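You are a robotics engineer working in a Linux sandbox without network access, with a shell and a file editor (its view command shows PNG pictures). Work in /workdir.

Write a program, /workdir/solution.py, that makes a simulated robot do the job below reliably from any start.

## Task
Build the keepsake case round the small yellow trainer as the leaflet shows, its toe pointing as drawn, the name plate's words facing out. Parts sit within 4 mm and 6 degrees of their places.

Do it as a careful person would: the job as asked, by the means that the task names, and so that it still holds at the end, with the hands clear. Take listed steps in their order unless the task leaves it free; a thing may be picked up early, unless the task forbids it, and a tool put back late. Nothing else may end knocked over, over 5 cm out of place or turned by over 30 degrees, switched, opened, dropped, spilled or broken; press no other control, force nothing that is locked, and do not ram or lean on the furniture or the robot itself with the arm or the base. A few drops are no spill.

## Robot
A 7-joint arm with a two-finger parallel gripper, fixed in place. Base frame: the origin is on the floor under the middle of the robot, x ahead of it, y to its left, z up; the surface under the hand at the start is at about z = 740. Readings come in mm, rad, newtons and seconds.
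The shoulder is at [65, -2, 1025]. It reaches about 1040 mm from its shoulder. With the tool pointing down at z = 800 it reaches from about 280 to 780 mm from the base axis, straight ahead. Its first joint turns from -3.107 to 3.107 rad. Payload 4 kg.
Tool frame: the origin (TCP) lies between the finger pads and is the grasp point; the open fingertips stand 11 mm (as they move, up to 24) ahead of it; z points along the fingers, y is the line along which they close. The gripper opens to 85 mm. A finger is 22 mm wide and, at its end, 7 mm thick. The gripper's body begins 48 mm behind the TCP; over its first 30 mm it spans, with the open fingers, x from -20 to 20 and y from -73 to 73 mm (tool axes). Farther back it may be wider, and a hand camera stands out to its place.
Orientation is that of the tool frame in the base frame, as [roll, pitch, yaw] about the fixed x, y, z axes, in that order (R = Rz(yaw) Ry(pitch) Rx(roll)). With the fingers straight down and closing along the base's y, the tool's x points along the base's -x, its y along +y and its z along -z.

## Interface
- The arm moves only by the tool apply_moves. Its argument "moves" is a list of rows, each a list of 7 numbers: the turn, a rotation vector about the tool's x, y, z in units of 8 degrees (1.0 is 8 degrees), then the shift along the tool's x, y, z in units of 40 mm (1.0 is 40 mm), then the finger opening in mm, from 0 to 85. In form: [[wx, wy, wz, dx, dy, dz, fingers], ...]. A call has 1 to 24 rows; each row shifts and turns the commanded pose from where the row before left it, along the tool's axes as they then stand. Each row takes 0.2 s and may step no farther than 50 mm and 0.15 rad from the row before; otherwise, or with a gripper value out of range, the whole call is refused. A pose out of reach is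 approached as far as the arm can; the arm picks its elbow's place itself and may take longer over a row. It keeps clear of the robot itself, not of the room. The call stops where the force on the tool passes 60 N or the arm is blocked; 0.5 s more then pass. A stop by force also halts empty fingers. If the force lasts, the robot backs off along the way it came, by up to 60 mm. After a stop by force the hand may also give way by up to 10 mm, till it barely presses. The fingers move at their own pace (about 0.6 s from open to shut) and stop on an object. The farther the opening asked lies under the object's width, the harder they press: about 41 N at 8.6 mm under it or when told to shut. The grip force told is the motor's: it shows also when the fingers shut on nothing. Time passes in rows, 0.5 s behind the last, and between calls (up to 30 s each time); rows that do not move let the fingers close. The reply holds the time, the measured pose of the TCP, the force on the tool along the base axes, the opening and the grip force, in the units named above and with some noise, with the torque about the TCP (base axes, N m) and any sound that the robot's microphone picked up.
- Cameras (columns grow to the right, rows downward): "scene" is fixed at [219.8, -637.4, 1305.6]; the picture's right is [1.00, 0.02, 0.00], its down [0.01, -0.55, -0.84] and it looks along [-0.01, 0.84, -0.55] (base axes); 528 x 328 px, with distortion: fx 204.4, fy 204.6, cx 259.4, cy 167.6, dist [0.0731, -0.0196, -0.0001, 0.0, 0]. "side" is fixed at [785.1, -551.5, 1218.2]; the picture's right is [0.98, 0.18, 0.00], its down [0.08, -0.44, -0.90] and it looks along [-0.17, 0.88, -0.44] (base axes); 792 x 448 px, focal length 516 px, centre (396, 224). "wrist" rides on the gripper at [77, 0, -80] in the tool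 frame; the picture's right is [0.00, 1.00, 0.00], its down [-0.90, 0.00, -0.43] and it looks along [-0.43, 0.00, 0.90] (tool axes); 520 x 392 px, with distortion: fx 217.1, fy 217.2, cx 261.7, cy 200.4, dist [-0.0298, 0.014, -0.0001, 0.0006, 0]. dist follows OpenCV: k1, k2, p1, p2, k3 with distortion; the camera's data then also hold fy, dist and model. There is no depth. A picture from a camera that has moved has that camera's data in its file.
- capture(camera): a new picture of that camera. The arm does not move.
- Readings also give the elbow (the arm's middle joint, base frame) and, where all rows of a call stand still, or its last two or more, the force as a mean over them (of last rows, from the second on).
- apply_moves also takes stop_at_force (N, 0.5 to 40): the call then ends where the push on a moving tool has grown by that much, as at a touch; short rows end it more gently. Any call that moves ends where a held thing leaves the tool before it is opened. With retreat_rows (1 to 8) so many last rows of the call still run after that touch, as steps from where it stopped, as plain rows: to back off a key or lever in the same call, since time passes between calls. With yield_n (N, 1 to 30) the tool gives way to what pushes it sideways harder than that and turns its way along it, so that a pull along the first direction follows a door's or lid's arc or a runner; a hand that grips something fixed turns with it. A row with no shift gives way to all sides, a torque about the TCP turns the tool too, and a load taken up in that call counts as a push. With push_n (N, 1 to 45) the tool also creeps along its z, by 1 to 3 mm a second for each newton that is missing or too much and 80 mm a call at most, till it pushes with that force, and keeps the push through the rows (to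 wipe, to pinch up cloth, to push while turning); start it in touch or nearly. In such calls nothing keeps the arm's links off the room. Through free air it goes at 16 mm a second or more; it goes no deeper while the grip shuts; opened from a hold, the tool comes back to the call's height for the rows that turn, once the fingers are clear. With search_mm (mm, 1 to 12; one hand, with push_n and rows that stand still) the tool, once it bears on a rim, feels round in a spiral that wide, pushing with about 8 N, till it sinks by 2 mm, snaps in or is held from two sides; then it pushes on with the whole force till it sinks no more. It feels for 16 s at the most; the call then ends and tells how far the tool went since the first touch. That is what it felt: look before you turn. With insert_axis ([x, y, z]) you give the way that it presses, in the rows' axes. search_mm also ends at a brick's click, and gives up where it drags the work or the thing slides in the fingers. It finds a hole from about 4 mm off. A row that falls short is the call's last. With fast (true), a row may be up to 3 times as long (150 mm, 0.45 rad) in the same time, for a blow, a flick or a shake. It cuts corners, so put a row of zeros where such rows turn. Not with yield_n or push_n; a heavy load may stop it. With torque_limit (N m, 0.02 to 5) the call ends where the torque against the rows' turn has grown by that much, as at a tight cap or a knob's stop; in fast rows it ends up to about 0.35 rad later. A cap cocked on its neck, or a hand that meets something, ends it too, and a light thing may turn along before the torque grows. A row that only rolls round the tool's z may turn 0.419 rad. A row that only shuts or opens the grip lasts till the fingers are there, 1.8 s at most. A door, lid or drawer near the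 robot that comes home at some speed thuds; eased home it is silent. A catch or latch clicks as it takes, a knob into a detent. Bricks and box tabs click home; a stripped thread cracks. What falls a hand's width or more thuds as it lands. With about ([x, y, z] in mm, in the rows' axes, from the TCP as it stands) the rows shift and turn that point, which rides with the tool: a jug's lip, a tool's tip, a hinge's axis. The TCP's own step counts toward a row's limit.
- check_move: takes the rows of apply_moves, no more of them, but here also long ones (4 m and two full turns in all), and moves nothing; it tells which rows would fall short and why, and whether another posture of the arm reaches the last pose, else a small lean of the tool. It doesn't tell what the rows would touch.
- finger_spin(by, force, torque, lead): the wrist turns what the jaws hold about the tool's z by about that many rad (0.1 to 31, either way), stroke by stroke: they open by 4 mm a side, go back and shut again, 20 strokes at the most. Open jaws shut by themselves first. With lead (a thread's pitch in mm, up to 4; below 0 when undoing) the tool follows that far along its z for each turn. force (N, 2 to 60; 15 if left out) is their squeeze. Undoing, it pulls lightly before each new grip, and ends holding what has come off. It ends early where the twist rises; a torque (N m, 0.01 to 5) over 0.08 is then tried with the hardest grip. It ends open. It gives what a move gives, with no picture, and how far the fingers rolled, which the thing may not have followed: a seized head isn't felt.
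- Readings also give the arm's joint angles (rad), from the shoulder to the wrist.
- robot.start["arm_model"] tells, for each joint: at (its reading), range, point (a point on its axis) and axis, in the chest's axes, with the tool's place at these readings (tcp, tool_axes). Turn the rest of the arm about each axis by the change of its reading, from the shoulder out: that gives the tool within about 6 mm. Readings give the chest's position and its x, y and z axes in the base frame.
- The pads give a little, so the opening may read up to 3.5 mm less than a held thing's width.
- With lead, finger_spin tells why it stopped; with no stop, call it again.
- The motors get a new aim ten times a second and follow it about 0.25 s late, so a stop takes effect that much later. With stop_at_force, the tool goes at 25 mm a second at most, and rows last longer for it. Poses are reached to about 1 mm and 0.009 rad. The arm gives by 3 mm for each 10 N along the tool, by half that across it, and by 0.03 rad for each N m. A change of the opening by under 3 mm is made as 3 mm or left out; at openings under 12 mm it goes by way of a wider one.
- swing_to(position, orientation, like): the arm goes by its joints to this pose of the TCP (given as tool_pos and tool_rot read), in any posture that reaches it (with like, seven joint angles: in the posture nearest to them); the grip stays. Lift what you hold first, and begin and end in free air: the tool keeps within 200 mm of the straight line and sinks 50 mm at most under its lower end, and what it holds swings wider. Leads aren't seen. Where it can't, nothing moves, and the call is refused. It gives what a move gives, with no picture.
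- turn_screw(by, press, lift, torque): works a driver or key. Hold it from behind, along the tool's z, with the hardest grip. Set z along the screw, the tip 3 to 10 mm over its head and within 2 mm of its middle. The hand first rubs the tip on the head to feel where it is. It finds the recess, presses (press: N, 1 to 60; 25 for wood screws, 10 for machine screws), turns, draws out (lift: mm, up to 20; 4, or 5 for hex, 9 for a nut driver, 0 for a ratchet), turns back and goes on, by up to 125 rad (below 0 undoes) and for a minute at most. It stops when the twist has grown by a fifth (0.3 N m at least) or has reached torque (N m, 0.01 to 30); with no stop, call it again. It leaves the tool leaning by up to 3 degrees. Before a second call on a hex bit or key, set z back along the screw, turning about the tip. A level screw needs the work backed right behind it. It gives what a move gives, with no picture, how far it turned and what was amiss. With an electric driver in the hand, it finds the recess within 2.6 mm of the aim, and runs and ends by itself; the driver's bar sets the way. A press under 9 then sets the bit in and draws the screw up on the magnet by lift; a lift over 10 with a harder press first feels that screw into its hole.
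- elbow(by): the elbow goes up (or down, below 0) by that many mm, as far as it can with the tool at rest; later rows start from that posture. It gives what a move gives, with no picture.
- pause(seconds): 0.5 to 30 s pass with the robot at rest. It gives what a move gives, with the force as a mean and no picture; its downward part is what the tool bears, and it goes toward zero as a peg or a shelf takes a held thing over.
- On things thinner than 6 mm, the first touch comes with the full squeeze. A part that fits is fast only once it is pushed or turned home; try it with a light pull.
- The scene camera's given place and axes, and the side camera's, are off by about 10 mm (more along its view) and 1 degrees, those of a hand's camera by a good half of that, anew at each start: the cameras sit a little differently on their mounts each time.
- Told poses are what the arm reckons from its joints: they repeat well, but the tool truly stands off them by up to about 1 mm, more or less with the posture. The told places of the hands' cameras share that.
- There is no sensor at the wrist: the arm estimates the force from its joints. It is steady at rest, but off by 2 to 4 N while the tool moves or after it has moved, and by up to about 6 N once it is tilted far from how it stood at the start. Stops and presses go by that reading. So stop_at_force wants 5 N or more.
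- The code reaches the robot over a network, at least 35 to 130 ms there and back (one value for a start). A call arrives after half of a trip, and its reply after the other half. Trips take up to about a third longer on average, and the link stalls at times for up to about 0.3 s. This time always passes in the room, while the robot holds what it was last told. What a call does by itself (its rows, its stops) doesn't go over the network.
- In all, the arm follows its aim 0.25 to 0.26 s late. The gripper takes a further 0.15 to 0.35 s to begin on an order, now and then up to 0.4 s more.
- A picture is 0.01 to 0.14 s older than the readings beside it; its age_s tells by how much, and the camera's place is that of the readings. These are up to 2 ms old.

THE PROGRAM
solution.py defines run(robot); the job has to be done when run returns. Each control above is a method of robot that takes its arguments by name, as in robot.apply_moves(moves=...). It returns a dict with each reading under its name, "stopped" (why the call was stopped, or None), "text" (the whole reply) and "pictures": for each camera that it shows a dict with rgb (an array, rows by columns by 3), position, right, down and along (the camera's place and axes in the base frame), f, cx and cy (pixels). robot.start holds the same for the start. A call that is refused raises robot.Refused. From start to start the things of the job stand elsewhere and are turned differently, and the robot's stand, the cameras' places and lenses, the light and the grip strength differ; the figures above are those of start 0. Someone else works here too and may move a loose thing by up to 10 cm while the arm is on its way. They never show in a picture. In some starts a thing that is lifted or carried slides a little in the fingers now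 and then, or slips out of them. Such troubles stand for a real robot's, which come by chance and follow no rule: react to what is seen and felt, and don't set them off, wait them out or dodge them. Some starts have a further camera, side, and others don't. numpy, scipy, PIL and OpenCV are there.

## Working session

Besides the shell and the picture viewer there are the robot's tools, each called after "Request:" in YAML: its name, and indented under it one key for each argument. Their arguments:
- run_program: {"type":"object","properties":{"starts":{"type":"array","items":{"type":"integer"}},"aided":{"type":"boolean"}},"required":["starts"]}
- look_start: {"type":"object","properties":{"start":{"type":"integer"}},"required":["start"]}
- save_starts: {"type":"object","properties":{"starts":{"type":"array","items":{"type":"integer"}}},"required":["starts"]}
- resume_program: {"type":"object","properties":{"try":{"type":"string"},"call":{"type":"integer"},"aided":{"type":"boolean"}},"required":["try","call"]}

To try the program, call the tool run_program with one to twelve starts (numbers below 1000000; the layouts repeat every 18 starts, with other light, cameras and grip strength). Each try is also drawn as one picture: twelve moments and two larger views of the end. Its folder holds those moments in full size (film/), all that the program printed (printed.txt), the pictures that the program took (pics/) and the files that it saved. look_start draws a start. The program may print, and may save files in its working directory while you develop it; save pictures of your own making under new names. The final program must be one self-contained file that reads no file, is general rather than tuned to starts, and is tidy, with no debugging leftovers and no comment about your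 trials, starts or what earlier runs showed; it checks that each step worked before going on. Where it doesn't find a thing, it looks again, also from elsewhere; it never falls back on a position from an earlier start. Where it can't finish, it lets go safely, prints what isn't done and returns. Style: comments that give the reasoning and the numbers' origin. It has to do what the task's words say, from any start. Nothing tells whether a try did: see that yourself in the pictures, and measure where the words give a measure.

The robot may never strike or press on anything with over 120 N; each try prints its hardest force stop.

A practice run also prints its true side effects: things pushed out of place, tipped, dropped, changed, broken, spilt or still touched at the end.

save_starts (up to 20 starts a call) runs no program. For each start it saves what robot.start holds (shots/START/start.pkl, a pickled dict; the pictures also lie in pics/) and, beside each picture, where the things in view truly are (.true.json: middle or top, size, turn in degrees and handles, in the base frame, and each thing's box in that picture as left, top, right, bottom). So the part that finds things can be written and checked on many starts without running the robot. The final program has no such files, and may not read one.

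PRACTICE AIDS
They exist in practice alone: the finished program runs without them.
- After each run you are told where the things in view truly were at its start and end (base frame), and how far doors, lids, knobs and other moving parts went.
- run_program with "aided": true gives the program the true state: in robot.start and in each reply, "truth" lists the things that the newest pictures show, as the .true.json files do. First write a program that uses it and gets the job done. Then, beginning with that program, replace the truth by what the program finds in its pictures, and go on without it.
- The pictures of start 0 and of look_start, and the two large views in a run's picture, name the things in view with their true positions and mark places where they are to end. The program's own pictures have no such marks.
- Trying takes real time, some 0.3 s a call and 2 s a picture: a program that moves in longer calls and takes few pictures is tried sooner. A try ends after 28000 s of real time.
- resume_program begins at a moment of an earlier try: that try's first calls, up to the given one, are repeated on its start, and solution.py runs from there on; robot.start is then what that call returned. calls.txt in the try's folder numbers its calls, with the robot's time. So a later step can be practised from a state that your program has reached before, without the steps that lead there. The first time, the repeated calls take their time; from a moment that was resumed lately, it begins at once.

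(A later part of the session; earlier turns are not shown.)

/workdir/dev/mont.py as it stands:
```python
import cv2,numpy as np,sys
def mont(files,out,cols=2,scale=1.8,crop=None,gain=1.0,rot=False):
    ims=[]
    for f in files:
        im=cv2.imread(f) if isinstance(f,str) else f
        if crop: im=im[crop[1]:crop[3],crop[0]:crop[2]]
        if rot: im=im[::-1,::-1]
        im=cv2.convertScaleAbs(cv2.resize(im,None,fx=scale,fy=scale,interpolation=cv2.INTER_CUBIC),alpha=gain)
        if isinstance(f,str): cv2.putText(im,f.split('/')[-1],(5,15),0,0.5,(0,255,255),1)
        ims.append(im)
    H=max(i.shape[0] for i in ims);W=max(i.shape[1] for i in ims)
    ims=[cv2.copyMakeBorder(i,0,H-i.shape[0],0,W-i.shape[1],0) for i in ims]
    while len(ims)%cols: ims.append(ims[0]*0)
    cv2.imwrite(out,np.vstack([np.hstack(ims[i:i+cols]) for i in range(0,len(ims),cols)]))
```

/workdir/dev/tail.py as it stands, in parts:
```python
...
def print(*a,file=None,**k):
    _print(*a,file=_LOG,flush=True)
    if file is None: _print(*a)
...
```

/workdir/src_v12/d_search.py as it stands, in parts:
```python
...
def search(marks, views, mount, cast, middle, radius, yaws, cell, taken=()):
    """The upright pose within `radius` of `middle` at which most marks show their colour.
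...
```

```bash
cd /workdir; for s in 1 5 10 11 12 13 9 6; do echo == $s; grep -E "trainer" runs/039_start$s/log.txt | grep -E "slipped|rest|sought|gripped|Trouble|STUCK|IN |placed|in hand|before" | cut -c1-230; done
```

```text
== 1
 270.0 v25 before the grip: trainer {sup 0.88/0.88 n599 d [ 0.1 -0.  -0.   0.   0.   0. ] ±[0.  0.  0.1 0.  0.  0. ] TRUE-EST[-0.1 -0.2 -1.2 yaw -0.1 tilt 0]} {sup 0.91/0.89 n174 d [ 0.1 -0.  -0.1  0.   0.   0. ] ±[0.1 0.1 0.1 0. 
 276.5 v26 gripped: trainer 7.0 {sup 0.49/0.22 n136 d [-5.4  0.8 10.1 -0.5  2.6  0.7] ±[0.3 0.1 0.4 0.2 0.2 0.1] TRUE-EST[2.3 -4.9 9.4 yaw 0.1 tilt 0]} believed TRUE-EST[0.1 -0.4 -0.9 yaw -0.3 tilt 0]
 284.9 v26 slipped: trainer [550.96 189.72 906.98   0.23  -0.82  36.3 ] [645.67  82.3  749.66   0.     0.    53.1 ]
Trouble with the trainer: the trainer slipped out of the fingers.
 365.0 v34 sought: trainer {sup 0.92/0.92 n1531 d [-0. -0.  0. -0.  0. -0.] ±[0.1 0.1 0.1 0.1 0.1 0.1] TRUE-EST[-0.8 -0.4 0.7 yaw 0.1 tilt 22]} 1.03 [0.02 0.38 0.93]
 405.9 v35 gripped: trainer 7.0 {sup 0.54/0.54 n136 d [-3.8  1.   6.1 -0.5  1.8  0.4] ±[0.3 0.1 0.4 0.2 0.2 0.1] TRUE-EST[2.1 -3.7 6.2 yaw 0.2 tilt 22]} believed TRUE-EST[0.3 -0.6 -0.2 yaw 0.2 tilt 22]
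 421.3 v37 in hand: trainer {sup 0.79/0.74 n115 d [ 0.3  0.3 -0.   0.3  0.7  0.6] ±[0.1 0.2 0.3 0.2 0.1 0.1] TRUE-EST[0.4 -1.7 1.0 yaw -0.7 tilt 0]} believed TRUE-EST[0.5 -1.3 0.0 yaw -0.7 tilt 0]
 445.9 v38 placed: trainer {sup 0.90/0.87 n203 d [-0.1 -0.3  0.3  0.   0.   0.1] ±[0.1 0.1 0.2 0.  0.  0.1] TRUE-EST[-0.4 -0.5 -0.8 yaw -0.2 tilt 0]} [-0.11 -0.25  0.26  0.    0.    0.11]
IN trainer
== 5
 276.0 v25 before the grip: trainer {sup 0.84/0.84 n594 d [ 0.2 -0.1 -0.8  0.   0.  -0.1] ±[0.1 0.  0.1 0.  0.  0.1] TRUE-EST[-0.9 -0.7 -0.5 yaw 0.3 tilt 0]} {sup 0.86/0.83 n175 d [ 0.1 -0.3 -0.1  0.   0.   0. ] ±[0.1 0.1 0.2 0.  
 282.6 v26 gripped: trainer 7.3 {sup 0.45/0.45 n137 d [-4.5  0.4  8.7 -0.2  2.8  0.7] ±[0.3 0.2 0.4 0.2 0.2 0.1] TRUE-EST[1.8 -4.8 8.1 yaw -0.3 tilt 0]} believed TRUE-EST[0.3 -1.2 -0.5 yaw -0.6 tilt 0]
 289.4 v26 slipped: trainer [716.8  264.83 879.97   0.3    0.16  47.58] [717.96 265.28 749.04   0.     0.    47.73]
Trouble with the trainer: the trainer slipped out of the fingers.
 364.1 v34 sought: trainer {sup 0.86/0.86 n1632 d [ 0.  0. -0.  0. -0. -0.] ±[0.1 0.1 0.1 0.1 0.1 0.1] TRUE-EST[-0.3 -0.6 -0.4 yaw -0.4 tilt 0]} 0.83 [-0.  0.  1.]
 403.8 v35 gripped: trainer 7.3 {sup 0.36/0.22 n134 d [-6.4  0.2 11.9 -0.3  3.5  0.2] ±[0.3 0.2 0.5 0.2 0.2 0.2] TRUE-EST[2.1 -7.1 11.3 yaw -0.8 tilt 0]} believed TRUE-EST[0.4 -0.8 -0.4 yaw -0.5 tilt 0]
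 420.6 v37 in hand: trainer {sup 0.74/0.67 n114 d [ 0.7  0.7  0.1 -0.3  0.7 -0.6] ±[0.1 0.2 0.3 0.2 0.1 0.1] TRUE-EST[-0.4 -0.9 0.6 yaw -0.7 tilt 0]} believed TRUE-EST[0.1 -0.3 -0.2 yaw -0.7 tilt 0]
 436.1 v38 placed: trainer {sup 0.84/0.84 n206 d [ 0.1 -0.5  0.5  0.   0.  -0.8] ±[0.1 0.1 0.2 0.  0.  0.1] TRUE-EST[-0.1 0.2 -1.0 yaw 0.4 tilt 0]} [ 0.09 -0.55  0.52  0.    0.   -0.81]
IN trainer
== 10
 315.3 v28 before the grip: trainer {sup 0.90/0.90 n596 d [-0.1  0.  -0.1  0.   0.  -0. ] ±[0.1 0.  0.1 0.  0.  0. ] TRUE-EST[0.2 -0.0 -0.7 yaw 0.1 tilt 0]} {sup 0.87/0.84 n175 d [ 0.   0.1 -0.2  0.   0.  -0. ] ±[0.1 0.1 0.2 0.  0
 321.6 v29 gripped: trainer 7.7 {sup 0.52/0.52 n137 d [-5.   0.6  8.9 -0.2  2.4  0.6] ±[0.3 0.1 0.4 0.2 0.2 0.1] TRUE-EST[2.7 -4.9 8.1 yaw -0.5 tilt 0]} believed TRUE-EST[1.0 -0.8 -0.6 yaw -0.9 tilt 0]
 328.1 v29 slipped: trainer [702.13 208.69 897.11  -0.04   0.08  47.76] [701.68 208.98 749.21   0.     0.    47.88]
Trouble with the trainer: the trainer slipped out of the fingers.
 403.5 v37 sought: trainer {sup 0.88/0.88 n1631 d [-0. -0. -0. -0.  0.  0.] ±[0.1 0.1 0.1 0.1 0.1 0.1] TRUE-EST[0.1 0.2 -1.1 yaw -0.3 tilt 0]} 0.80 [-0. -0.  1.]
 442.1 v38 gripped: trainer 7.7 {sup 0.52/0.44 n137 d [-4.1  0.4  7.5 -0.6  0.7  0.4] ±[0.3 0.2 0.4 0.2 0.2 0.1] TRUE-EST[1.4 -3.9 7.2 yaw 0.2 tilt 0]} believed TRUE-EST[-0.0 -0.4 -1.0 yaw -0.1 tilt 0]
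 461.0 v40 in hand: trainer {sup 0.79/0.76 n112 d [ 0.1  0.6  0.  -0.1  0.8  0.1] ±[0.1 0.3 0.3 0.2 0.1 0.1] TRUE-EST[0.2 -1.0 -0.1 yaw -0.9 tilt 0]} believed TRUE-EST[0.1 -0.4 -1.1 yaw -0.9 tilt 0]
 476.2 v41 placed: trainer {sup 0.87/0.85 n206 d [ 0.7  0.6  0.4  0.   0.  -0.4] ±[0.1 0.1 0.2 0.  0.  0.1] TRUE-EST[-0.4 -0.0 -0.9 yaw -0.2 tilt 0]} [ 0.67  0.64  0.36  0.    0.   -0.42]
IN trainer
== 11
 283.6 v25 before the grip: trainer {sup 0.87/0.87 n600 d [ 0.1 -0.  -0.4  0.   0.   0. ] ±[0.1 0.  0.1 0.  0.  0. ] TRUE-EST[-0.3 -0.2 -0.6 yaw -0.2 tilt 0]} {sup 0.88/0.85 n177 d [ 0.2  0.  -0.3  0.   0.   0. ] ±[0.1 0.1 0.2 0. 
 290.1 v26 gripped: trainer 7.6 {sup 0.46/0.46 n138 d [-5.1  0.5  8.3 -0.5  2.6  0.5] ±[0.3 0.1 0.4 0.2 0.2 0.2] TRUE-EST[2.0 -4.2 8.0 yaw -0.3 tilt 0]} believed TRUE-EST[0.4 0.2 -0.6 yaw -0.5 tilt 0]
 297.3 v26 slipped: trainer [595.25 141.27 896.53   0.04  -0.02  47.49] [595.98 141.48 749.08   0.     0.    47.24]
Trouble with the trainer: the trainer slipped out of the fingers.
 378.4 v34 sought: trainer {sup 0.87/0.87 n1606 d [ 0. -0. -0. -0. -0.  0.] ±[0.1 0.1 0.1 0.1 0.1 0.1] TRUE-EST[0.3 -0.2 -0.2 yaw 0.2 tilt 0]} 0.78 [ 0. -0.  1.]
 415.6 v35 gripped: trainer 7.2 {sup 0.49/0.49 n138 d [-3.2 -0.1  8.9 -0.5  4.7 -0. ] ±[0.3 0.2 0.4 0.2 0.2 0.2] TRUE-EST[1.5 -4.7 9.1 yaw -1.3 tilt 0]} believed TRUE-EST[0.5 -1.5 0.1 yaw -0.7 tilt 0]
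 429.9 v37 in hand: trainer {sup 0.81/0.79 n110 d [ 1.3  0.4  0.7  0.3  0.7 -0.9] ±[0.1 0.2 0.3 0.2 0.1 0.1] TRUE-EST[-1.1 -0.7 -0.4 yaw -0.0 tilt 1]} believed TRUE-EST[-0.1 -0.1 -0.7 yaw -0.0 tilt 1]
 445.3 v38 placed: trainer {sup 0.90/0.88 n206 d [-0.5  1.1  0.5  0.   0.   0.2] ±[0.1 0.1 0.2 0.  0.  0.1] TRUE-EST[-0.6 0.2 -1.0 yaw -0.1 tilt 0]} [-0.54  1.14  0.46  0.    0.    0.16]
IN trainer
== 12
 286.6 v25 before the grip: trainer {sup 0.87/0.87 n577 d [ 0.   0.  -0.5  0.   0.  -0.1] ±[0.1 0.  0.1 0.  0.  0.1] TRUE-EST[0.1 -0.2 -1.1 yaw 0.2 tilt 0]} {sup 0.89/0.89 n165 d [ 0.2  0.2 -0.5  0.   0.  -0.1] ±[0.1 0.1 0.2 0.  0
 292.9 v26 gripped: trainer 7.4 {sup 0.51/0.51 n137 d [-3.3  0.3  6.4 -0.4  1.4  0.3] ±[0.3 0.1 0.5 0.2 0.2 0.1] TRUE-EST[1.7 -3.2 5.7 yaw 0.2 tilt 0]} believed TRUE-EST[0.6 -0.4 -1.1 yaw 0.1 tilt 0]
 300.1 v26 slipped: trainer [643.24 251.04 908.64   0.26  -0.13  42.68] [713.81 188.23 749.62   0.     0.    39.8 ]
Trouble with the trainer: the trainer slipped out of the fingers.
 378.0 v34 sought: trainer {sup 0.81/0.81 n1546 d [-0.  -0.   0.  -0.   0.1  0. ] ±[0.1 0.1 0.1 0.1 0.1 0.1] TRUE-EST[0.5 -0.6 0.4 yaw -0.1 tilt 9]} 0.91 [-0.17 -0.    0.99]
 417.3 v35 gripped: trainer 7.4 {sup 0.53/0.44 n138 d [-3.5  0.5  6.7 -0.3  1.4  0.7] ±[0.3 0.1 0.4 0.2 0.2 0.1] TRUE-EST[2.0 -3.6 6.2 yaw -0.4 tilt 10]} believed TRUE-EST[0.5 -1.1 -0.6 yaw -1.0 tilt 10]
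 431.4 v37 in hand: trainer {sup 0.80/0.56 n115 d [ 0.9  0.6  0.4  0.3  0.3 -0.7] ±[0.1 0.2 0.4 0.2 0.2 0.1] TRUE-EST[-0.8 -1.0 -0.7 yaw 0.3 tilt 0]} believed TRUE-EST[-0.0 -0.3 -0.8 yaw 0.3 tilt 0]
 446.6 v38 placed: trainer {sup 0.84/0.84 n206 d [0.3 0.7 0.3 0.  0.  0.2] ±[0.1 0.1 0.2 0.  0.  0.1] TRUE-EST[0.8 0.1 -0.8 yaw -0.4 tilt 0]} [0.27 0.72 0.3  0.   0.   0.18]
IN trainer
== 13
 262.8 v25 before the grip: trainer {sup 0.78/0.78 n599 d [ 0.2  0.1 -0.3  0.   0.   0. ] ±[0.1 0.  0.1 0.  0.  0. ] TRUE-EST[-1.1 0.4 -0.4 yaw -0.3 tilt 0]} {sup 0.79/0.79 n180 d [ 0.1  0.5  0.6  0.   0.  -0.1] ±[0.1 0.1 0.1 0.  
 269.1 v26 gripped: trainer 7.6 {sup 0.50/0.44 n137 d [-5.5 -0.4 10.3  0.5  4.5 -0.4] ±[0.3 0.1 0.3 0.2 0.2 0.1] TRUE-EST[2.3 5.5 9.9 yaw -0.0 tilt 1]} believed TRUE-EST[0.6 0.6 -0.6 yaw -0.1 tilt 1]
 279.2 v26 slipped: trainer [572.96 379.76 905.35   0.21  -3.27 -17.92] [659.95 292.7  748.93   0.     0.    47.28]
Trouble with the trainer: the trainer slipped out of the fingers.
 361.5 v34 sought: trainer {sup 0.78/0.75 n1305 d [ 0.   0.   0.1  0.1  0.  -0. ] ±[0.1 0.1 0.1 0.1 0.1 0.1] TRUE-EST[-0.8 -1.1 -0.3 yaw 0.3 tilt 36]} 1.34 [-0.01 -0.6   0.8 ]
STUCK trainer no grip on the trainer is both within reach and clear
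== 9
 271.2 v25 before the grip: trainer {sup 0.86/0.86 n600 d [ 0.1 -0.  -0.2  0.   0.   0. ] ±[0.1 0.  0.1 0.  0.  0. ] TRUE-EST[-0.3 -1.0 -0.7 yaw -0.4 tilt 0]} {sup 0.87/0.86 n175 d [ 0.1 -0.  -0.1  0.   0.   0.1] ±[0.1 0.1 0.1 0. 
 277.6 v26 gripped: trainer 7.2 {sup 0.53/0.53 n136 d [-5.2  0.5  9.4 -0.4  2.8  0.4] ±[0.3 0.1 0.4 0.2 0.2 0.1] TRUE-EST[2.5 -4.8 8.6 yaw 0.7 tilt 0]} believed TRUE-EST[0.8 -0.2 -0.9 yaw 0.7 tilt 0]
 286.7 v26 slipped: trainer [515.69 233.91 908.75   5.57  -2.34 132.02] [642.22  99.96 749.21   0.     0.    52.44]
Trouble with the trainer: the trainer slipped out of the fingers.
 370.1 v34 sought: trainer {sup 0.71/0.58 n1148 d [ 0.2 -0.2 -0.   0.3  0.2  0.6] ±[0.1 0.1 0.  0.1 0.1 0.1] TRUE-EST[-1.1 -1.4 0.2 yaw 0.1 tilt 91]} 2.01 [0.24 0.97 0.04]
 370.1 v34 rest: trainer [ 561.07  196.87  756.73   13.72  -54.92 -143.06] [0.   0.67 0.74] 4 tilt 13.8 1.8
 412.4 v35 gripped: trainer 53.3 {sup 0.64/0.64 n62 d [-2.   0.1  3.7 -0.1  3.2 -0.1] ±[0.4 0.1 0.4 0.3 0.3 0.2] TRUE-EST[-1.6 3.5 -0.5 yaw -0.7 tilt 91]} believed TRUE-EST[-0.4 -2.6 -0.6 yaw -0.7 tilt 91]
 531.0 v43 sought: trainer {sup 0.91/0.89 n1543 d [-0. -0. -0.  0. -0.  0.] ±[0.1 0.1 0.1 0.1 0.1 0.1] TRUE-EST[-0.1 0.3 -0.2 yaw 0.3 tilt 0]} 0.78 [ 0.   -0.01  1.  ]
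 568.1 v44 gripped: trainer 7.2 {sup 0.55/0.44 n139 d [-4.2 -0.6  6.9  0.4  1.9 -0. ] ±[0.3 0.1 0.4 0.1 0.2 0.1] TRUE-EST[2.1 3.0 7.0 yaw -0.6 tilt 0]} believed TRUE-EST[0.5 -1.0 -0.3 yaw -0.8 tilt 0]
 581.6 v46 in hand: trainer {sup 0.82/0.77 n113 d [ 0.2 -0.9 -0.4  0.3  0.9 -1.3] ±[0.1 0.2 0.4 0.2 0.1 0.1] TRUE-EST[0.2 1.6 1.3 yaw 0.1 tilt 1]} believed TRUE-EST[0.1 0.7 -0.4 yaw 0.1 tilt 1]
 597.4 v47 placed: trainer {sup 0.87/0.85 n203 d [ 0.4  1.6 -0.1  0.   0.   0.6] ±[0.1 0.1 0.2 0.  0.  0.1] TRUE-EST[-0.8 -0.2 -0.4 yaw 0.3 tilt 0]} [ 0.39  1.6  -0.15  0.    0.    0.58]
IN trainer
== 6
 277.8 v25 before the grip: trainer {sup 0.87/0.87 n599 d [ 0.2 -0.1 -0.1  0.   0.  -0. ] ±[0.1 0.  0.1 0.  0.  0. ] TRUE-EST[-0.6 -0.2 -0.3 yaw -0.1 tilt 0]} {sup 0.88/0.86 n176 d [ 0.1 -0.2  0.   0.   0.  -0.1] ±[0.1 0.1 0.1 0. 
 284.0 v26 gripped: trainer 7.2 {sup 0.42/0.42 n137 d [-5.3  0.5  9.6 -0.3  2.   0.4] ±[0.3 0.1 0.4 0.2 0.2 0.2] TRUE-EST[2.0 -5.6 9.5 yaw 0.2 tilt 0]} believed TRUE-EST[0.3 -0.8 -0.2 yaw 0.0 tilt 0]
 290.2 v26 slipped: trainer [744.54 149.69 880.21  -0.04   0.07  44.97] [745.18 150.71 748.8    0.     0.    45.06]
Trouble with the trainer: the trainer slipped out of the fingers.
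 362.4 v34 sought: trainer {sup 0.85/0.85 n1606 d [-0.6 -0.1  0.7 -0.1  3.   0.3] ±[0.1 0.1 0.1 0.1 0.1 0.1] TRUE-EST[-0.5 -0.8 0.0 yaw 0.4 tilt 7]} 0.82 [-0.13  0.01  0.99]
 402.5 v35 gripped: trainer 7.9 {sup 0.51/0.51 n139 d [-4.7  0.8  4.3 -0.1  2.1 -0.1] ±[0.3 0.1 0.3 0.1 0.2 0.1] TRUE-EST[1.4 -2.6 6.1 yaw 1.0 tilt 7]} believed TRUE-EST[-0.0 1.3 1.2 yaw 1.3 tilt 7]
 416.5 v37 in hand: trainer {sup 0.81/0.68 n114 d [ 0.5  0.6  0.7  0.1 -0.7  1.6] ±[0.1 0.2 0.3 0.2 0.1 0.1] TRUE-EST[-0.2 -1.2 -0.9 yaw -0.4 tilt 1]} believed TRUE-EST[0.5 -0.6 0.7 yaw -0.4 tilt 1]
 431.8 v38 placed: trainer {sup 0.88/0.87 n206 d [-0.2  0.5  0.1  0.   0.   0.2] ±[0.1 0.1 0.2 0.  0.  0.1] TRUE-EST[-0.2 -0.4 -0.6 yaw 0.2 tilt 0]} [-0.24  0.54  0.14  0.    0.    0.15]
IN trainer
```

```bash
cd /workdir; cat dev/drop.py; cat dev/mkx.sh dev/mkr.sh dev/final.sh
```

```text
# ---- practice only: emulate a slip by opening the fingers on the way
_rng=None; _armed={}
_swing=Arm.swing
def _swing2(self,pose,joints,halvings=3):
    job=_D['job']; held=job.held
    if held is None or not _armed.get(held.name): return _swing(self,pose,joints,halvings)
    f=_armed[held.name].pop(0); f=f*f*(3-2*f); q0=np.array(self.reading['joint angles'])
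    n=int(np.linalg.norm((pose-self.aim)[:3,3])/25)+int(np.abs(joints-q0).max()/.14)+2
    c0=self.aim[:3,3]-self.forward(q0)[0][:3,3]; c1=pose[:3,3]-self.forward(joints)[0][:3,3]
    P=[shift(*(c0*(1-t)+c1*t))@self.forward(q0+(joints-q0)*t)[0] for t in np.linspace(0,1,n+1)[1:]]
    k=max(0,min(int(f*n)-2,n-2))
    if k: self.line(*P[:k],speed=200)
    self.opening=held.grip.width+14; self.line(*P[k:k+4],speed=150)
    print('DROP',held.name,round(f,2)); self.reading=dict(self.reading,stopped='the held thing left the tool')
    self.aim=self.pose
    return self.reading['stopped']
Arm.swing=_swing2
_travel=Bench.travel
def _travel2(self,goal):
    held=self.held
    if held and _armed.get(held.name) and _armed[held.name][0]<0:
        f=-_armed[held.name].pop(0); arm=self.arm; P=self.column(arm.aim,self.load(),self.safe+10); k=max(1,int(f*(len(P)-1)))
        arm.line(*P[1:k+1]); arm.opening=held.grip.width+14; arm.line(shift(z=20)@arm.aim); arm.rest_a_moment()
        print('DROP',held.name,-round(f,2)); self.checked('the held thing left the tool')
    return _travel(self,goal)
Bench.travel=_travel2
#!/bin/bash
cd /workdir; (cat src/[a-z]_*.py dev/tail.py dev/drop.py dev/exp_rec.py; echo "KINDS=$1"; echo "UP=${2:-0.2}") > solution.py; python3 -m py_compile solution.py && wc -l solution.py
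#!/bin/bash
cd /workdir; (cat src/[a-z]_*.py dev/tail.py dev/exp_res.py dev/$1.py; echo "CASE=$2") > solution.py; python3 -m py_compile solution.py
#!/bin/bash
cd /workdir; cat src/[a-z]_*.py | grep -vE '^\s*note\(' > solution.py; python3 -m py_compile solution.py && wc -l solution.py; grep -n 'note(' solution.py; awk 'length>120{print FILENAME": "FNR": "length}' solution.py
```

```bash
cd /workdir; grep -H "hover:" runs/*/log.txt | grep TRUE-EST | python3 -c "
import sys,re
import numpy as np
n={}
for l in sys.stdin:
    m=re.search(r'runs/(\S+)/log.txt: *(\S+) v\d+ hover: (.*?) believed TRUE-EST\[(\S+) (\S+) (\S+) yaw (\S+) tilt (\S+)\]',l)
    if not m: continue
    x,y,z,yaw,t=map(float,m.groups()[3:]); n[m[3]]=n.get(m[3],0)+1
    if max(abs(x),abs(y),abs(z))>2 or (t>1.5): print(m[1],m[2],m[3],x,y,z,yaw,t)
print(n)
"; grep -H "felt: .*pane" runs/0[23]*/log.txt | awk '{print}' | grep -vE "\[0 0\] (-?[0-1]\.[0-9])" | cut -c1-150 | head -70
```

```text
015_start2 242.8 right post 0.6 0.1 -2.6 0.3 1.0
015_start2 307.2 trainer 0.3 -1.7 0.3 -0.4 3.0
015_start21 426.5 right pane 0.6 -1.1 -3.7 -0.2 0.0
015_start21 634.1 lid 4.2 0.1 -3.3 0.2 1.0
015_start21 732.2 lid 3.9 -0.0 -1.8 0.1 3.0
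015_start22 404.3 right pane 0.0 -0.5 -6.8 0.0 1.0
015_start31 118.0 back wall -0.1 0.4 -6.9 -0.4 0.0
015_start31 331.4 trainer 0.9 -2.4 -1.6 -2.5 0.0
015_start31 454.8 right pane 0.5 -0.2 -3.5 -0.2 0.0
015_start34 119.4 back wall -0.3 0.4 -8.2 0.5 0.0
015_start34 240.9 back wall -0.7 0.0 -7.6 0.5 0.0
015_start34 392.4 right post -0.4 0.2 -2.8 0.6 0.0
015_start34 731.6 lid -1.9 0.0 0.9 -0.3 2.0
017_start18 307.9 trainer 0.9 -2.7 0.8 -1.1 1.0
020_start10 117.1 back wall -0.1 -0.6 -7.2 -0.1 0.0
020_start10 333.3 trainer -0.1 2.9 -1.9 3.0 1.0
020_start13 122.8 back wall -1.1 -0.1 -7.8 -0.3 0.0
020_start13 243.5 right post -1.7 0.9 -14.2 0.1 1.0
020_start13 354.4 right post -8.5 0.6 2.0 0.1 11.0
020_start13 475.2 trainer 0.0 -2.5 -1.8 -0.6 1.0
020_start6 324.8 trainer -0.0 -2.6 -1.6 -2.8 0.0
021_start10 263.1 back wall -0.0 0.2 -5.7 -0.1 0.0
022_start48 391.1 back wall 0.5 -0.0 -5.7 -0.1 0.0
022_start48 514.3 right post 0.1 0.0 -4.5 -0.0 0.0
022_start49 122.8 back wall -0.5 0.2 -4.8 -0.2 0.0
022_start49 347.0 left pane -1.0 -0.0 -6.9 -0.1 0.0
022_start49 401.0 right pane 0.1 0.3 -8.0 -0.0 0.0
022_start49 456.8 long pane 0.7 -0.1 -11.9 0.0 0.0
022_start50 442.1 back wall 0.1 1.0 -13.7 0.1 0.0
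022_start50 577.6 right post 1.0 0.5 -2.2 0.2 0.0
022_start53 121.7 back wall -0.3 0.2 -5.9 -0.3 0.0
022_start53 184.2 left post -0.2 -0.4 -3.5 0.5 1.0
022_start53 483.3 long pane 0.3 0.4 -4.1 0.4 0.0
022_start53 615.5 lid 0.6 -0.0 -5.5 0.5 0.0
022_start53 718.6 lid 0.6 -0.0 -4.2 -0.5 0.0
022_start54 417.2 left pane 1.6 0.4 -3.4 -0.0 4.0
022_start54 547.2 left pane 3.2 0.2 -5.1 -0.2 10.0
022_start58 316.9 trainer -0.2 -1.0 0.3 0.0 3.0
022_start59 361.6 left pane 0.1 0.4 -4.1 -0.3 0.0
022_start59 544.7 name plate 0.8 -1.5 -3.7 -0.3 0.0
023_start50 113.8 back wall -0.0 0.4 -11.4 0.2 0.0
023_start50 609.7 lid -0.3 0.6 -4.0 -0.1 1.0
023_start54 119.8 back wall 0.6 0.2 -7.3 0.3 0.0
023_start55 222.9 right post 0.8 -0.3 -2.5 0.2 0.0
023_start55 283.0 trainer 0.4 3.9 -1.8 3.1 1.0
023_start55 343.6 trainer 1.0 -3.3 -1.6 -4.2 1.0
023_start55 629.3 lid 0.9 0.8 -2.3 -0.2 1.0
023_start58 116.3 back wall -0.3 0.4 -21.2 0.3 0.0
023_start58 488.9 right pane 1.8 0.2 -1.8 -0.4 4.0
023_start58 682.5 long pane -0.2 0.1 -21.0 0.5 0.0
023_start58 763.9 name plate -0.0 1.3 -5.0 -0.1 0.0
023_start62 113.0 back wall 0.5 -0.3 -5.3 -0.1 0.0
023_start62 375.9 left pane -0.9 0.2 -19.2 0.1 0.0
025_start10 780.1 left pane 0.4 0.5 -0.2 0.2 180.0
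025_start13 114.3 back wall -0.6 -0.7 -6.7 -0.0 0.0
025_start25 673.5 right pane 1.4 -0.1 -3.0 0.1 0.0
025_start5 747.1 right pane 0.4 0.6 1.5 -0.3 180.0
025_start9 525.9 right pane -7.3 0.0 -0.2 -0.4 0.0
025_start9 848.5 long pane -0.1 0.0 -2.4 0.1 0.0
031_start91 117.8 back wall -1.4 0.4 -7.7 -0.1 0.0
034_start100 125.8 back wall -0.7 0.1 -14.5 -0.2 0.0
034_start100 290.4 right post -0.1 0.4 -3.4 0.1 0.0
034_start100 361.5 trainer 0.1 -3.5 -1.3 -3.8 1.0
034_start102 355.2 right post -0.9 0.1 -3.5 -0.2 0.0
034_start102 774.0 lid 0.1 0.0 -4.8 -0.3 0.0
034_start103 295.4 trainer 0.1 2.3 -1.9 1.8 0.0
034_start105 121.5 back wall -0.7 -0.3 -4.4 -0.1 0.0
034_start105 542.5 right pane 0.2 0.3 -7.2 -0.1 0.0
034_start106 119.9 back wall -0.0 0.5 -5.5 0.3 0.0
034_start106 537.5 right post -0.2 0.4 -2.5 0.4 0.0
034_start106 597.8 trainer 0.4 -0.6 -2.2 0.6 1.0
034_start106 783.4 long pane -0.8 0.1 -28.9 -0.3 0.0
034_start106 938.9 lid -1.0 -0.0 -8.9 -0.4 0.0
035_start105 603.2 lid -1.1 0.4 -7.2 -0.0 0.0
035_start111 437.4 right pane 5.9 -0.1 -11.9 -0.1 0.0
035_start111 545.0 right pane 0.6 -0.1 -6.2 -0.0 0.0
039_start10 508.6 left pane 0.1 -0.0 -5.2 0.3 1.0
039_start10 628.6 long pane 0.2 -0.0 -4.4 0.3 0.0
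{'back wall': 87, 'left post': 83, 'right post': 85, 'trainer': 81, 'left pane': 57, 'right pane': 53, 'long pane': 54, 'name plate': 44, 'lid': 45}
runs/022_start49/log.txt: 358.9 v33 felt: left pane [0 0] 6.3 [-1.1 -1.6 10. ]
runs/022_start49/log.txt: 412.3 v38 felt: right pane [0 0] 7.7 [-1.2 -0.1 -0.5]
runs/022_start49/log.txt: 468.0 v43 felt: long pane [0 0] 12.3 [ 0.   0.  -1.2]
runs/022_start53/log.txt: 495.6 v42 felt: long pane [0 0] 3.8 [-1.3  0.2  0.4]
runs/022_start54/log.txt: 424.1 v39 felt: left pane [0 0] 100.4 [-1.4 -0.6 -1.5]
runs/022_start54/log.txt: 430.9 v39 felt: left pane [ 0 -6] 102.9 [-0.6 -0.8 -2.2]
runs/022_start54/log.txt: 437.5 v39 felt: left pane [0 0] 100.7 [-2.3 -2.4  0. ]
runs/022_start54/log.txt: 444.0 v39 felt: left pane [1.3 0. ] 100.5 [-0.2  0.6 -1.2]
runs/022_start54/log.txt: 450.4 v39 felt: left pane [0.65 1.13] 100.8 [-2.  -0.3 -0.6]
runs/022_start54/log.txt: 457.0 v39 felt: left pane [-0.65  1.13] 100.4 [-2.3 -1.1 -0.2]
runs/022_start54/log.txt: 463.5 v39 felt: left pane [-1.3  0. ] 100.5 [-0.5 -0.4 -0.7]
runs/022_start54/log.txt: 469.9 v39 felt: left pane [-0.65 -1.13] 100.4 [-1.9 -0.3  1. ]
runs/022_start54/log.txt: 476.3 v39 felt: left pane [ 0.65 -1.13] 100.7 [ 0.2 -0.2 -0.6]
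runs/022_start54/log.txt: 482.7 v39 felt: left pane [2.6 0. ] 101.2 [-2.1  0.1  2.2]
runs/022_start54/log.txt: 489.1 v39 felt: left pane [2.1  1.53] 102.2 [-0.8 -0.4  1.3]
runs/022_start54/log.txt: 495.6 v39 felt: left pane [0.8  2.47] 101.7 [-1.5 -0.6  0.5]
runs/022_start54/log.txt: 502.1 v39 felt: left pane [-0.8   2.47] 101.4 [-2.1 -1.9 -0.4]
runs/022_start54/log.txt: 508.6 v39 felt: left pane [-2.1   1.53] 101.1 [-1.5 -0.1 -0.5]
runs/022_start54/log.txt: 515.1 v39 felt: left pane [-2.6  0. ] 100.1 [-1.1 -1.1  1.2]
runs/022_start54/log.txt: 521.8 v39 felt: left pane [-2.1  -1.53] 100.1 [-1.1  2.5  0.6]
runs/022_start54/log.txt: 528.5 v39 felt: left pane [-0.8  -2.47] 100.2 [-2.5 -0.9  0.6]
runs/022_start54/log.txt: 535.2 v39 felt: left pane [ 0.8  -2.47] 100.4 [-0.4  0.2  0.3]
runs/022_start54/log.txt: 542.0 v39 felt: left pane [ 2.1  -1.53] 100.7 [-1.4 -1.1  2.7]
runs/022_start54/log.txt: 553.9 v40 felt: left pane [0 0] 99.5 [-0.1 -1.2  3.1]
runs/022_start54/log.txt: 560.7 v40 felt: left pane [ 0 -6] 101.1 [ 0.  -1.4  0.4]
runs/022_start54/log.txt: 567.6 v40 felt: left pane [0 0] 99.9 [-0.9 -0.8  0.4]
runs/022_start54/log.txt: 574.3 v40 felt: left pane [1.3 0. ] 99.9 [-3.   1.4  1.4]
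runs/022_start54/log.txt: 580.7 v40 felt: left pane [0.65 1.13] 99.6 [-1.3 -1.1  0.3]
runs/022_start54/log.txt: 587.2 v40 felt: left pane [-0.65  1.13] 99.4 [-1.9 -1.6  1.3]
runs/022_start54/log.txt: 593.7 v40 felt: left pane [-1.3  0. ] 99.1 [-2.9 -0.1  1. ]
runs/022_start54/log.txt: 600.2 v40 felt: left pane [-0.65 -1.13] 99.4 [-3.9 -0.9 -0.9]
runs/022_start54/log.txt: 606.8 v40 felt: left pane [ 0.65 -1.13] 99.6 [-0.9 -1.2  0.6]
runs/022_start54/log.txt: 613.3 v40 felt: left pane [2.6 0. ] 99.8 [-0.6 -0.9  2.3]
runs/022_start54/log.txt: 619.7 v40 felt: left pane [2.1  1.53] 100.4 [-1.3  0.8  0.7]
runs/022_start54/log.txt: 626.1 v40 felt: left pane [0.8  2.47] 99.9 [-2.2 -0.7 -0.2]
runs/022_start54/log.txt: 632.6 v40 felt: left pane [-0.8   2.47] 100.3 [-1.  -0.8  0.2]
runs/022_start54/log.txt: 639.1 v40 felt: left pane [-2.1   1.53] 98.8 [-2.   1.1  1.2]
runs/022_start54/log.txt: 645.6 v40 felt: left pane [-2.6  0. ] 98.8 [0.3 0.3 1.2]
runs/022_start54/log.txt: 652.0 v40 felt: left pane [-2.1  -1.53] 99.0 [-1.1  0.1  0.1]
runs/022_start54/log.txt: 658.6 v40 felt: left pane [-0.8  -2.47] 100.4 [-1.4 -0.3  2.4]
runs/022_start54/log.txt: 665.4 v40 felt: left pane [ 0.8  -2.47] 100.9 [-0.6  0.5 -0.1]
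runs/022_start54/log.txt: 672.0 v40 felt: left pane [ 2.1  -1.53] 99.6 [-2.3  0.  -1.1]
runs/022_start54/log.txt: 692.0 v40 felt: left pane [0 0] 17.2 [-2.6 -2.6  0.5]
runs/022_start54/log.txt: 698.1 v40 felt: left pane [ 0 -6] 34.8 [-2.4  0.8  0.1]
runs/022_start59/log.txt: 373.6 v32 felt: left pane [0 0] 3.9 [-1.4 -0.8  1.8]
runs/023_start58/log.txt: 495.6 v43 felt: right pane [0 0] 99.8 [-1.8  0.2  2.4]
runs/023_start58/log.txt: 502.5 v43 felt: right pane [ 0 -6] 99.9 [-1.8 -2.3  2.2]
runs/023_start58/log.txt: 509.4 v43 felt: right pane [0 0] 98.4 [-0.2  1.1  2.7]
runs/023_start58/log.txt: 515.8 v43 felt: right pane [0.  1.5] 98.5 [-1.5 -0.7  2.9]
runs/023_start58/log.txt: 522.2 v43 felt: right pane [-0.  -1.5] 98.3 [-2.4  0.4  4.6]
runs/023_start58/log.txt: 529.7 v43 felt: right pane [1.3  0.75] 96.7 [-1.5  0.   2.5]
runs/023_start58/log.txt: 537.0 v43 felt: right pane [-1.3  -0.75] 94.8 [-0.3 -0.3  0.9]
runs/023_start58/log.txt: 543.5 v43 felt: right pane [-1.3   0.75] 94.3 [-1.1 -0.3  2. ]
runs/023_start58/log.txt: 550.3 v43 felt: right pane [ 1.3  -0.75] 95.1 [-2.9 -1.8  4.5]
runs/023_start58/log.txt: 569.4 v43 felt: right pane [0 0] 32.1 [-2.9 -1.4  4.6]
runs/023_start58/log.txt: 578.5 v43 felt: right pane [ 0 -6] 29.7 [-1.5 -0.4  2.2]
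runs/023_start58/log.txt: 584.1 v43 felt: right pane [0 0] 16.8 [-2.7  1.8  3.3]
runs/023_start58/log.txt: 591.4 v43 felt: right pane [0.  1.5] -0.7 [-1.   1.1  8.2]
runs/023_start58/log.txt: 692.9 v52 felt: long pane [0 0] 20.8 [-2.1 -2.2  5.8]
runs/023_start58/log.txt: 704.0 v52 felt: long pane [ 0 -6] 122.9 [-1.8  0.8  1.5]
runs/023_start62/log.txt: 386.2 v35 felt: left pane [0 0] 19.4 [-1.   0.7  1.3]
runs/024_start70/log.txt: 447.6 v43 felt: long pane [0 0] 4.5 [1.7 1.6 0.3]
runs/024_start76/log.txt: 391.6 v36 felt: left pane [0 0] 3.3 [-0.2 -2.1  9.2]
runs/024_start79/log.txt: 506.9 v46 felt: long pane [0 0] 4.3 [-2.4 -0.6  9. ]
runs/025_start20/log.txt: 699.8 v58 felt: left pane [0 0] 13.2 [0.1 0.8 1.7]
runs/025_start20/log.txt: 706.3 v58 felt: left pane [ 0 -6] 31.5 [-0.6  0.   1.2]
runs/025_start25/log.txt: 685.2 v60 felt: right pane [0 0] 3.1 [-2.9 -0.3 11. ]
runs/025_start9/log.txt: 531.6 v45 felt: right pane [0 0] 101.4 [ 1.2  1.9 -0.3]
runs/025_start9/log.txt: 537.1 v45 felt: right pane [ 0 -6] 101.6 [ 0.7  2.  -0.6]
runs/025_start9/log.txt: 542.6 v45 felt: right pane [0 0] 101.4 [0.2 1.1 0.6]
```

```bash
cd /workdir; cat runs/038_start129/printed.txt | cut -c1-250 | head -20; cat runs/038_start125/printed.txt | cut -c1-250 | head -20; cat dev/rp.py; ls runs/038_start129; (timeout 500 python3 dev/rp.py 038_start129 > /tmp/rp129.txt 2>&1; grep -nE "pane" /tmp/rp129.txt log.txt | grep -vE "right way|twins" | cut -c1-200 | tail -40)
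```

```text
Trouble with the right pane: the right pane does not go in.
Trouble with the right pane: the right pane does not go in.
Trouble with the right pane: the right pane slipped out of the fingers.
Trouble with the right pane: the right pane is no longer where it was seen.
Stopped: the right pane is not to be found. Not in place: right pane, long pane, name plate, lid.
Trouble with the long pane: the long pane slipped out of the fingers.
Trouble with the long pane: the long pane does not go in.
Trouble with the long pane: the arm was stopped on its way (stopped in row 8: the force on the tool changed by as much as was asked; the commanded pose now lies on the row's line, as far along as the tool got).
Trouble with the long pane: the long pane slipped out of the fingers.
Trouble with the long pane: the long pane slipped out of the fingers.
Stopped: no grip on the long pane is both within reach and clear. Not in place: long pane, name plate, lid.
# offline replay of a final-build run from its pictures
import sys,os,glob,json,pickle,re,time
os.chdir('/tmp')
exec(''.join(open(f).read() for f in sorted(glob.glob('/workdir/src/[a-z]_*.py'))))
exec(open('/workdir/dev/mont.py').read())
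np.set_printoptions(precision=2,suppress=True,linewidth=220)
QUIET=[False]
def note(tag,*a):
    if QUIET[0]: return
    out=[]
    for x in a:
        if isinstance(x,Thing): out.append(x.name)
        elif isinstance(x,Fit): out.append('{sup %.2f/%.2f n%d d %s}'%(x.support,x.weakest,len(x.hits),np.round(x.change[:6],1)))
        else: out.append('%.1f'%x if isinstance(x,float) else str(x))
    print('  v%d %s:'%(J.k-1,tag),*out)
class Fake:
    def __init__(s,k): s.start=pickle.load(open(f'/workdir/shots/{k%18}/start.pkl','rb'))
class Done(Exception): pass
def recorded(run):
    f0=Fake(0); M=told_mount(f0.start['pictures']['wrist'],Arm(f0).pose); out=[]
    for f in sorted(glob.glob(f'/workdir/runs/{run}/pics/*_wrist.json'))[1:]:
        p=json.load(open(f)); p['rgb']=cv2.imread(f[:-4]+'png')[...,::-1].copy()
        out.append((int(os.path.basename(f)[:3]),p,told_mount(p,np.eye(4))@inv(M)))
    return out
class Replay(Job):
    def __init__(s,run,until=None):
        global J; J=s
        super().__init__(Fake(int(run.split('start')[1]))); s.R=recorded(run); s.k=0; s.V=[]; s.until=until; a=s.arm; a.reading=dict(a.reading,stopped=None); s.cur=None; s.states=[]
        def go(p): a.aim=p; a.reading.update(tool_pos=p[:3,3],tool_rot=Rotation.from_matrix(p[:3,:3]).as_euler('xyz'))
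        s.go=go
        a.line=lambda *p,**k: go(p[-1]) if p else None
        def fingers_(o): a.opening=o; w=s.cur.grip.width if s.cur and s.cur.grip else 0; a.reading['finger_gap']=max(o,w)
        a.fingers=fingers_; a.rest_a_moment=lambda:None
    def travel(s,goal): s.go(goal)
    def grasp(s,part,views): s.cur=part; super().grasp(part,views)
    def seat(s,part,place,entry):
        if s.k<len(s.R) and s.R[s.k][0]-s.R[s.k-1][0]>34: raise Trouble('does not go in (replay)')
        s.go(place@inv(part.local))
    def shoot(s):
        if s.k>=len(s.R) or s.k==s.until: raise Done
        n,p,tool=s.R[s.k]; e=np.abs(six_of(inv(s.arm.aim)@tool)).max()
        if e>12:
            print('  v%d call %d: pose differs by %.0f'%(s.k,n,e))
            if s.held: s.arm.reading['finger_gap']=0; s.checked(None)
        s.go(tool); s.k+=1; v=View(p,tool,s.arm.gap); s.V.append(v); v.n=n
        v.things={t.name:t.pose for t in s.things if t.local is not None}
        return v
    def play(s):
        to_do=list(s.parts)
        try:
            s.survey()
            while to_do: s.build_in(to_do[0]); to_do[:1]=s.disturbed()
        except (Stuck,Done) as e: print('end',repr(e))
        return s
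def draw(j,v,shape,pose,half=70,out=400,col=(0,255,0)):
    z=4; m=j.mount; c=v.pixels(carry(pose,shape.solids.middle[0]),m); im=cv2.resize(v.rgb[...,::-1],None,fx=z,fy=z,interpolation=cv2.INTER_CUBIC)
    for a,b in carry(pose,shape.edges):
        for p in (v.pixels(np.linspace(a,b,max(3,int(np.linalg.norm(a-b)/3))),m)*z+z/2-.5).round().astype(int): cv2.circle(im,tuple(int(x) for x in p),1,col,-1)
    im=cv2.copyMakeBorder(im,1500,1500,1500,1500,0); x,y=np.clip(c*z+1500,z*half,3800).astype(int); return cv2.resize(im[y-z*half:y+z*half,x-z*half:x+z*half],(out,out),interpolation=cv2.INTER_AREA)
def save(j,f):
    pickle.dump(dict(mount=j.mount,cast=j.cast,things={t.name:t.pose for t in j.things},V=[(v.things,v.opening) for v in j.V]),open(f,'wb'))
def load(run,k):
    """the replayed state at view k"""
    j=Replay(run); d=pickle.load(open(f'/tmp/{run}.pkl','rb')); j.mount,j.cast=d['mount'],d['cast']
    for (n,p,tool),(th,o) in zip(j.R,d['V']): v=View(p,tool,o); v.things=th; v.n=n; j.V.append(v)
    for t in j.things: t.put(j.V[k].things[t.name])
    j.mind_the_room(); j.k=k+1
    return j
if __name__=='__main__' and sys.argv[0].endswith('rp.py'):
    j=Replay(sys.argv[1]).play(); save(j,f'/tmp/{sys.argv[1]}.pkl')
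calls.txt
film
film.png
pics
printed.txt
solution.py
/tmp/rp129.txt:81:  v35 gripped: left pane 3 {sup 1.00/1.00 n36 d [-7.9 -0.9 -2.1  0.3 -1.1 -0.2]}
/tmp/rp129.txt:82:  v35 plan: left pane 5.4 1 2 [ -4.44   0.   -12.8  177.27   0.    31.26]
/tmp/rp129.txt:83:  v36 hover: left pane
/tmp/rp129.txt:88:  v38 located: right pane {sup 0.67/0.59 n108 d [0.  0.  0.1 0.  0.  0. ]}
/tmp/rp129.txt:89:  v38 plan: right pane 1.0 15 2 [  0.     0.   -12.02 180.     0.     0.  ]
/tmp/rp129.txt:90:  v39 before the grip: right pane {sup 0.72/0.60 n261 d [ 0.  -0.3  0.3 -0.   0.  -0.1]} {sup 0.82/0.82 n153 d [ 1.8 -0.4 -0.  -0.1  0.  -0.1]}
/tmp/rp129.txt:91:  v40 gripped: right pane 3 {sup 0.72/0.66 n97 d [-1.3 -0.9 -1.3 -0.   2.4  0.2]}
/tmp/rp129.txt:92:  v40 plan: right pane 1.0 1 2 [  0.     0.   -12.02 180.     0.     0.  ]
/tmp/rp129.txt:93:  v41 hover: right pane
/tmp/rp129.txt:95:Trouble with the right pane: does not go in (replay).
/tmp/rp129.txt:96:  v41 plan: right pane 2.6 1 1 [  0.     0.   -12.02 180.     0.     0.  ]
/tmp/rp129.txt:97:  v41 rest: right pane [509.24 496.48 849.51   0.     0.    58.34] [0. 0. 1.] 4 tilt 0.1 0.0
/tmp/rp129.txt:105:  v43 located: right pane {sup 0.63/0.63 n111 d [ 0.1 -0.2  0.  -0.1  0.   0. ]}
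/tmp/rp129.txt:106:  v43 plan: right pane 1.0 19 2 [  0.     0.   -12.02 180.     0.     0.  ]
/tmp/rp129.txt:107:  v44 before the grip: right pane {sup 0.64/0.64 n266 d [-1.  -0.2  0.1 -1.1  0.   0.6]} {sup 0.86/0.86 n156 d [ 0.  -0.1 -0.   0.   0.   0.2]}
/tmp/rp129.txt:108:  v45 gripped: right pane 3 {sup 0.73/0.73 n94 d [-2.3 -0.2 -1.  -0.3  1.4 -0.1]}
/tmp/rp129.txt:109:  v45 plan: right pane 1.0 1 2 [  0.     0.   -12.02 180.     0.     0.  ]
/tmp/rp129.txt:110:  v46 hover: right pane
/tmp/rp129.txt:114:  v48 plan: right pane 1.0 1 2 [  0.     0.   -12.02 180.     0.     0.  ]
/tmp/rp129.txt:115:  v49 hover: right pane
/tmp/rp129.txt:117:Trouble with the right pane: does not go in (replay).
/tmp/rp129.txt:118:  v49 plan: right pane 2.6 1 1 [  0.     0.   -12.02 180.     0.     0.  ]
/tmp/rp129.txt:119:  v49 rest: right pane [510.09 496.24 849.12   0.     0.    58.95] [0. 0. 1.] 4 tilt 0.3 0.0
/tmp/rp129.txt:127:  v51 located: right pane {sup 0.72/0.72 n109 d [0.  0.1 0.  0.  0.  0. ]}
/tmp/rp129.txt:128:  v51 plan: right pane 1.0 20 2 [  0.     0.   -12.02 180.     0.     0.  ]
/tmp/rp129.txt:129:  v52 before the grip: right pane {sup 0.75/0.75 n262 d [ 0.2 -0.3  0.2 -0.1  0.  -0.1]} {sup 0.80/0.70 n153 d [ 0.4  0.   0.1  0.   0.  -0. ]}
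/tmp/rp129.txt:130:  v53 gripped: right pane 3 {sup 0.57/0.37 n97 d [ 4.8 -1.1  2.2 -0.1 -3.4  0.3]}
/tmp/rp129.txt:131:  v53 plan: right pane 1.0 1 2 [  0.     0.   -12.02 180.     0.     0.  ]
/tmp/rp129.txt:133:  v53 slipped: right pane [528.69 219.45 980.    -0.    -0.   -29.46] [514.47 504.41 849.24   0.     0.    58.28]
/tmp/rp129.txt:134:Trouble with the right pane: the right pane slipped out of the fingers.
/tmp/rp129.txt:141:  v54 located: right pane {sup 0.59/0.59 n94 d [ 0.2  0.8 -0.   0.5  0.  -0.3]}
/tmp/rp129.txt:142:  v54 plan: right pane 2.0 21 2 [ -2.25   0.   -12.21 179.32   0.    15.69]
/tmp/rp129.txt:143:  v55 before the grip: right pane {sup 0.47/0.47 n208 d [-0.1  0.1  0.1 -2.7  0.  -0.1]} {sup 0.38/0.38 n119 d [-1.3 -0.4  0.  -0.3  0.  -0.2]}
/tmp/rp129.txt:145:  v55 slipped: right pane [519.71 514.77 849.19  -0.     0.    57.83] [519.71 514.77 849.19   0.     0.    57.83]
/tmp/rp129.txt:146:Trouble with the right pane: the right pane slipped out of the fingers.
/tmp/rp129.txt:154:  v56 located: right pane {sup 0.69/0.69 n100 d [0.  0.1 0.  0.1 0.  0. ]}
/tmp/rp129.txt:155:  v56 plan: right pane 1.0 20 2 [  0.     0.   -12.02 180.     0.     0.  ]
/tmp/rp129.txt:157:  v57 before the grip: right pane {sup 0.38/0.38 n213 d [ 0.2 -0.2 -0.2 -2.4  0.  -0. ]} {sup 0.40/0.40 n133 d [-0.5  0.1 -0.  -0.1  0.  -0.1]}
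/tmp/rp129.txt:158:Trouble with the right pane: the right pane is no longer where it was seen.
/tmp/rp129.txt:172:  v65 sought: right pane {sup 0.03/0.01 n745 d [-1.9  0.6 -1.3 -0.8  3.3 -2.4]} 0.03 [-0.05  1.    0.01]grep: log.txt: No such file or directory
```

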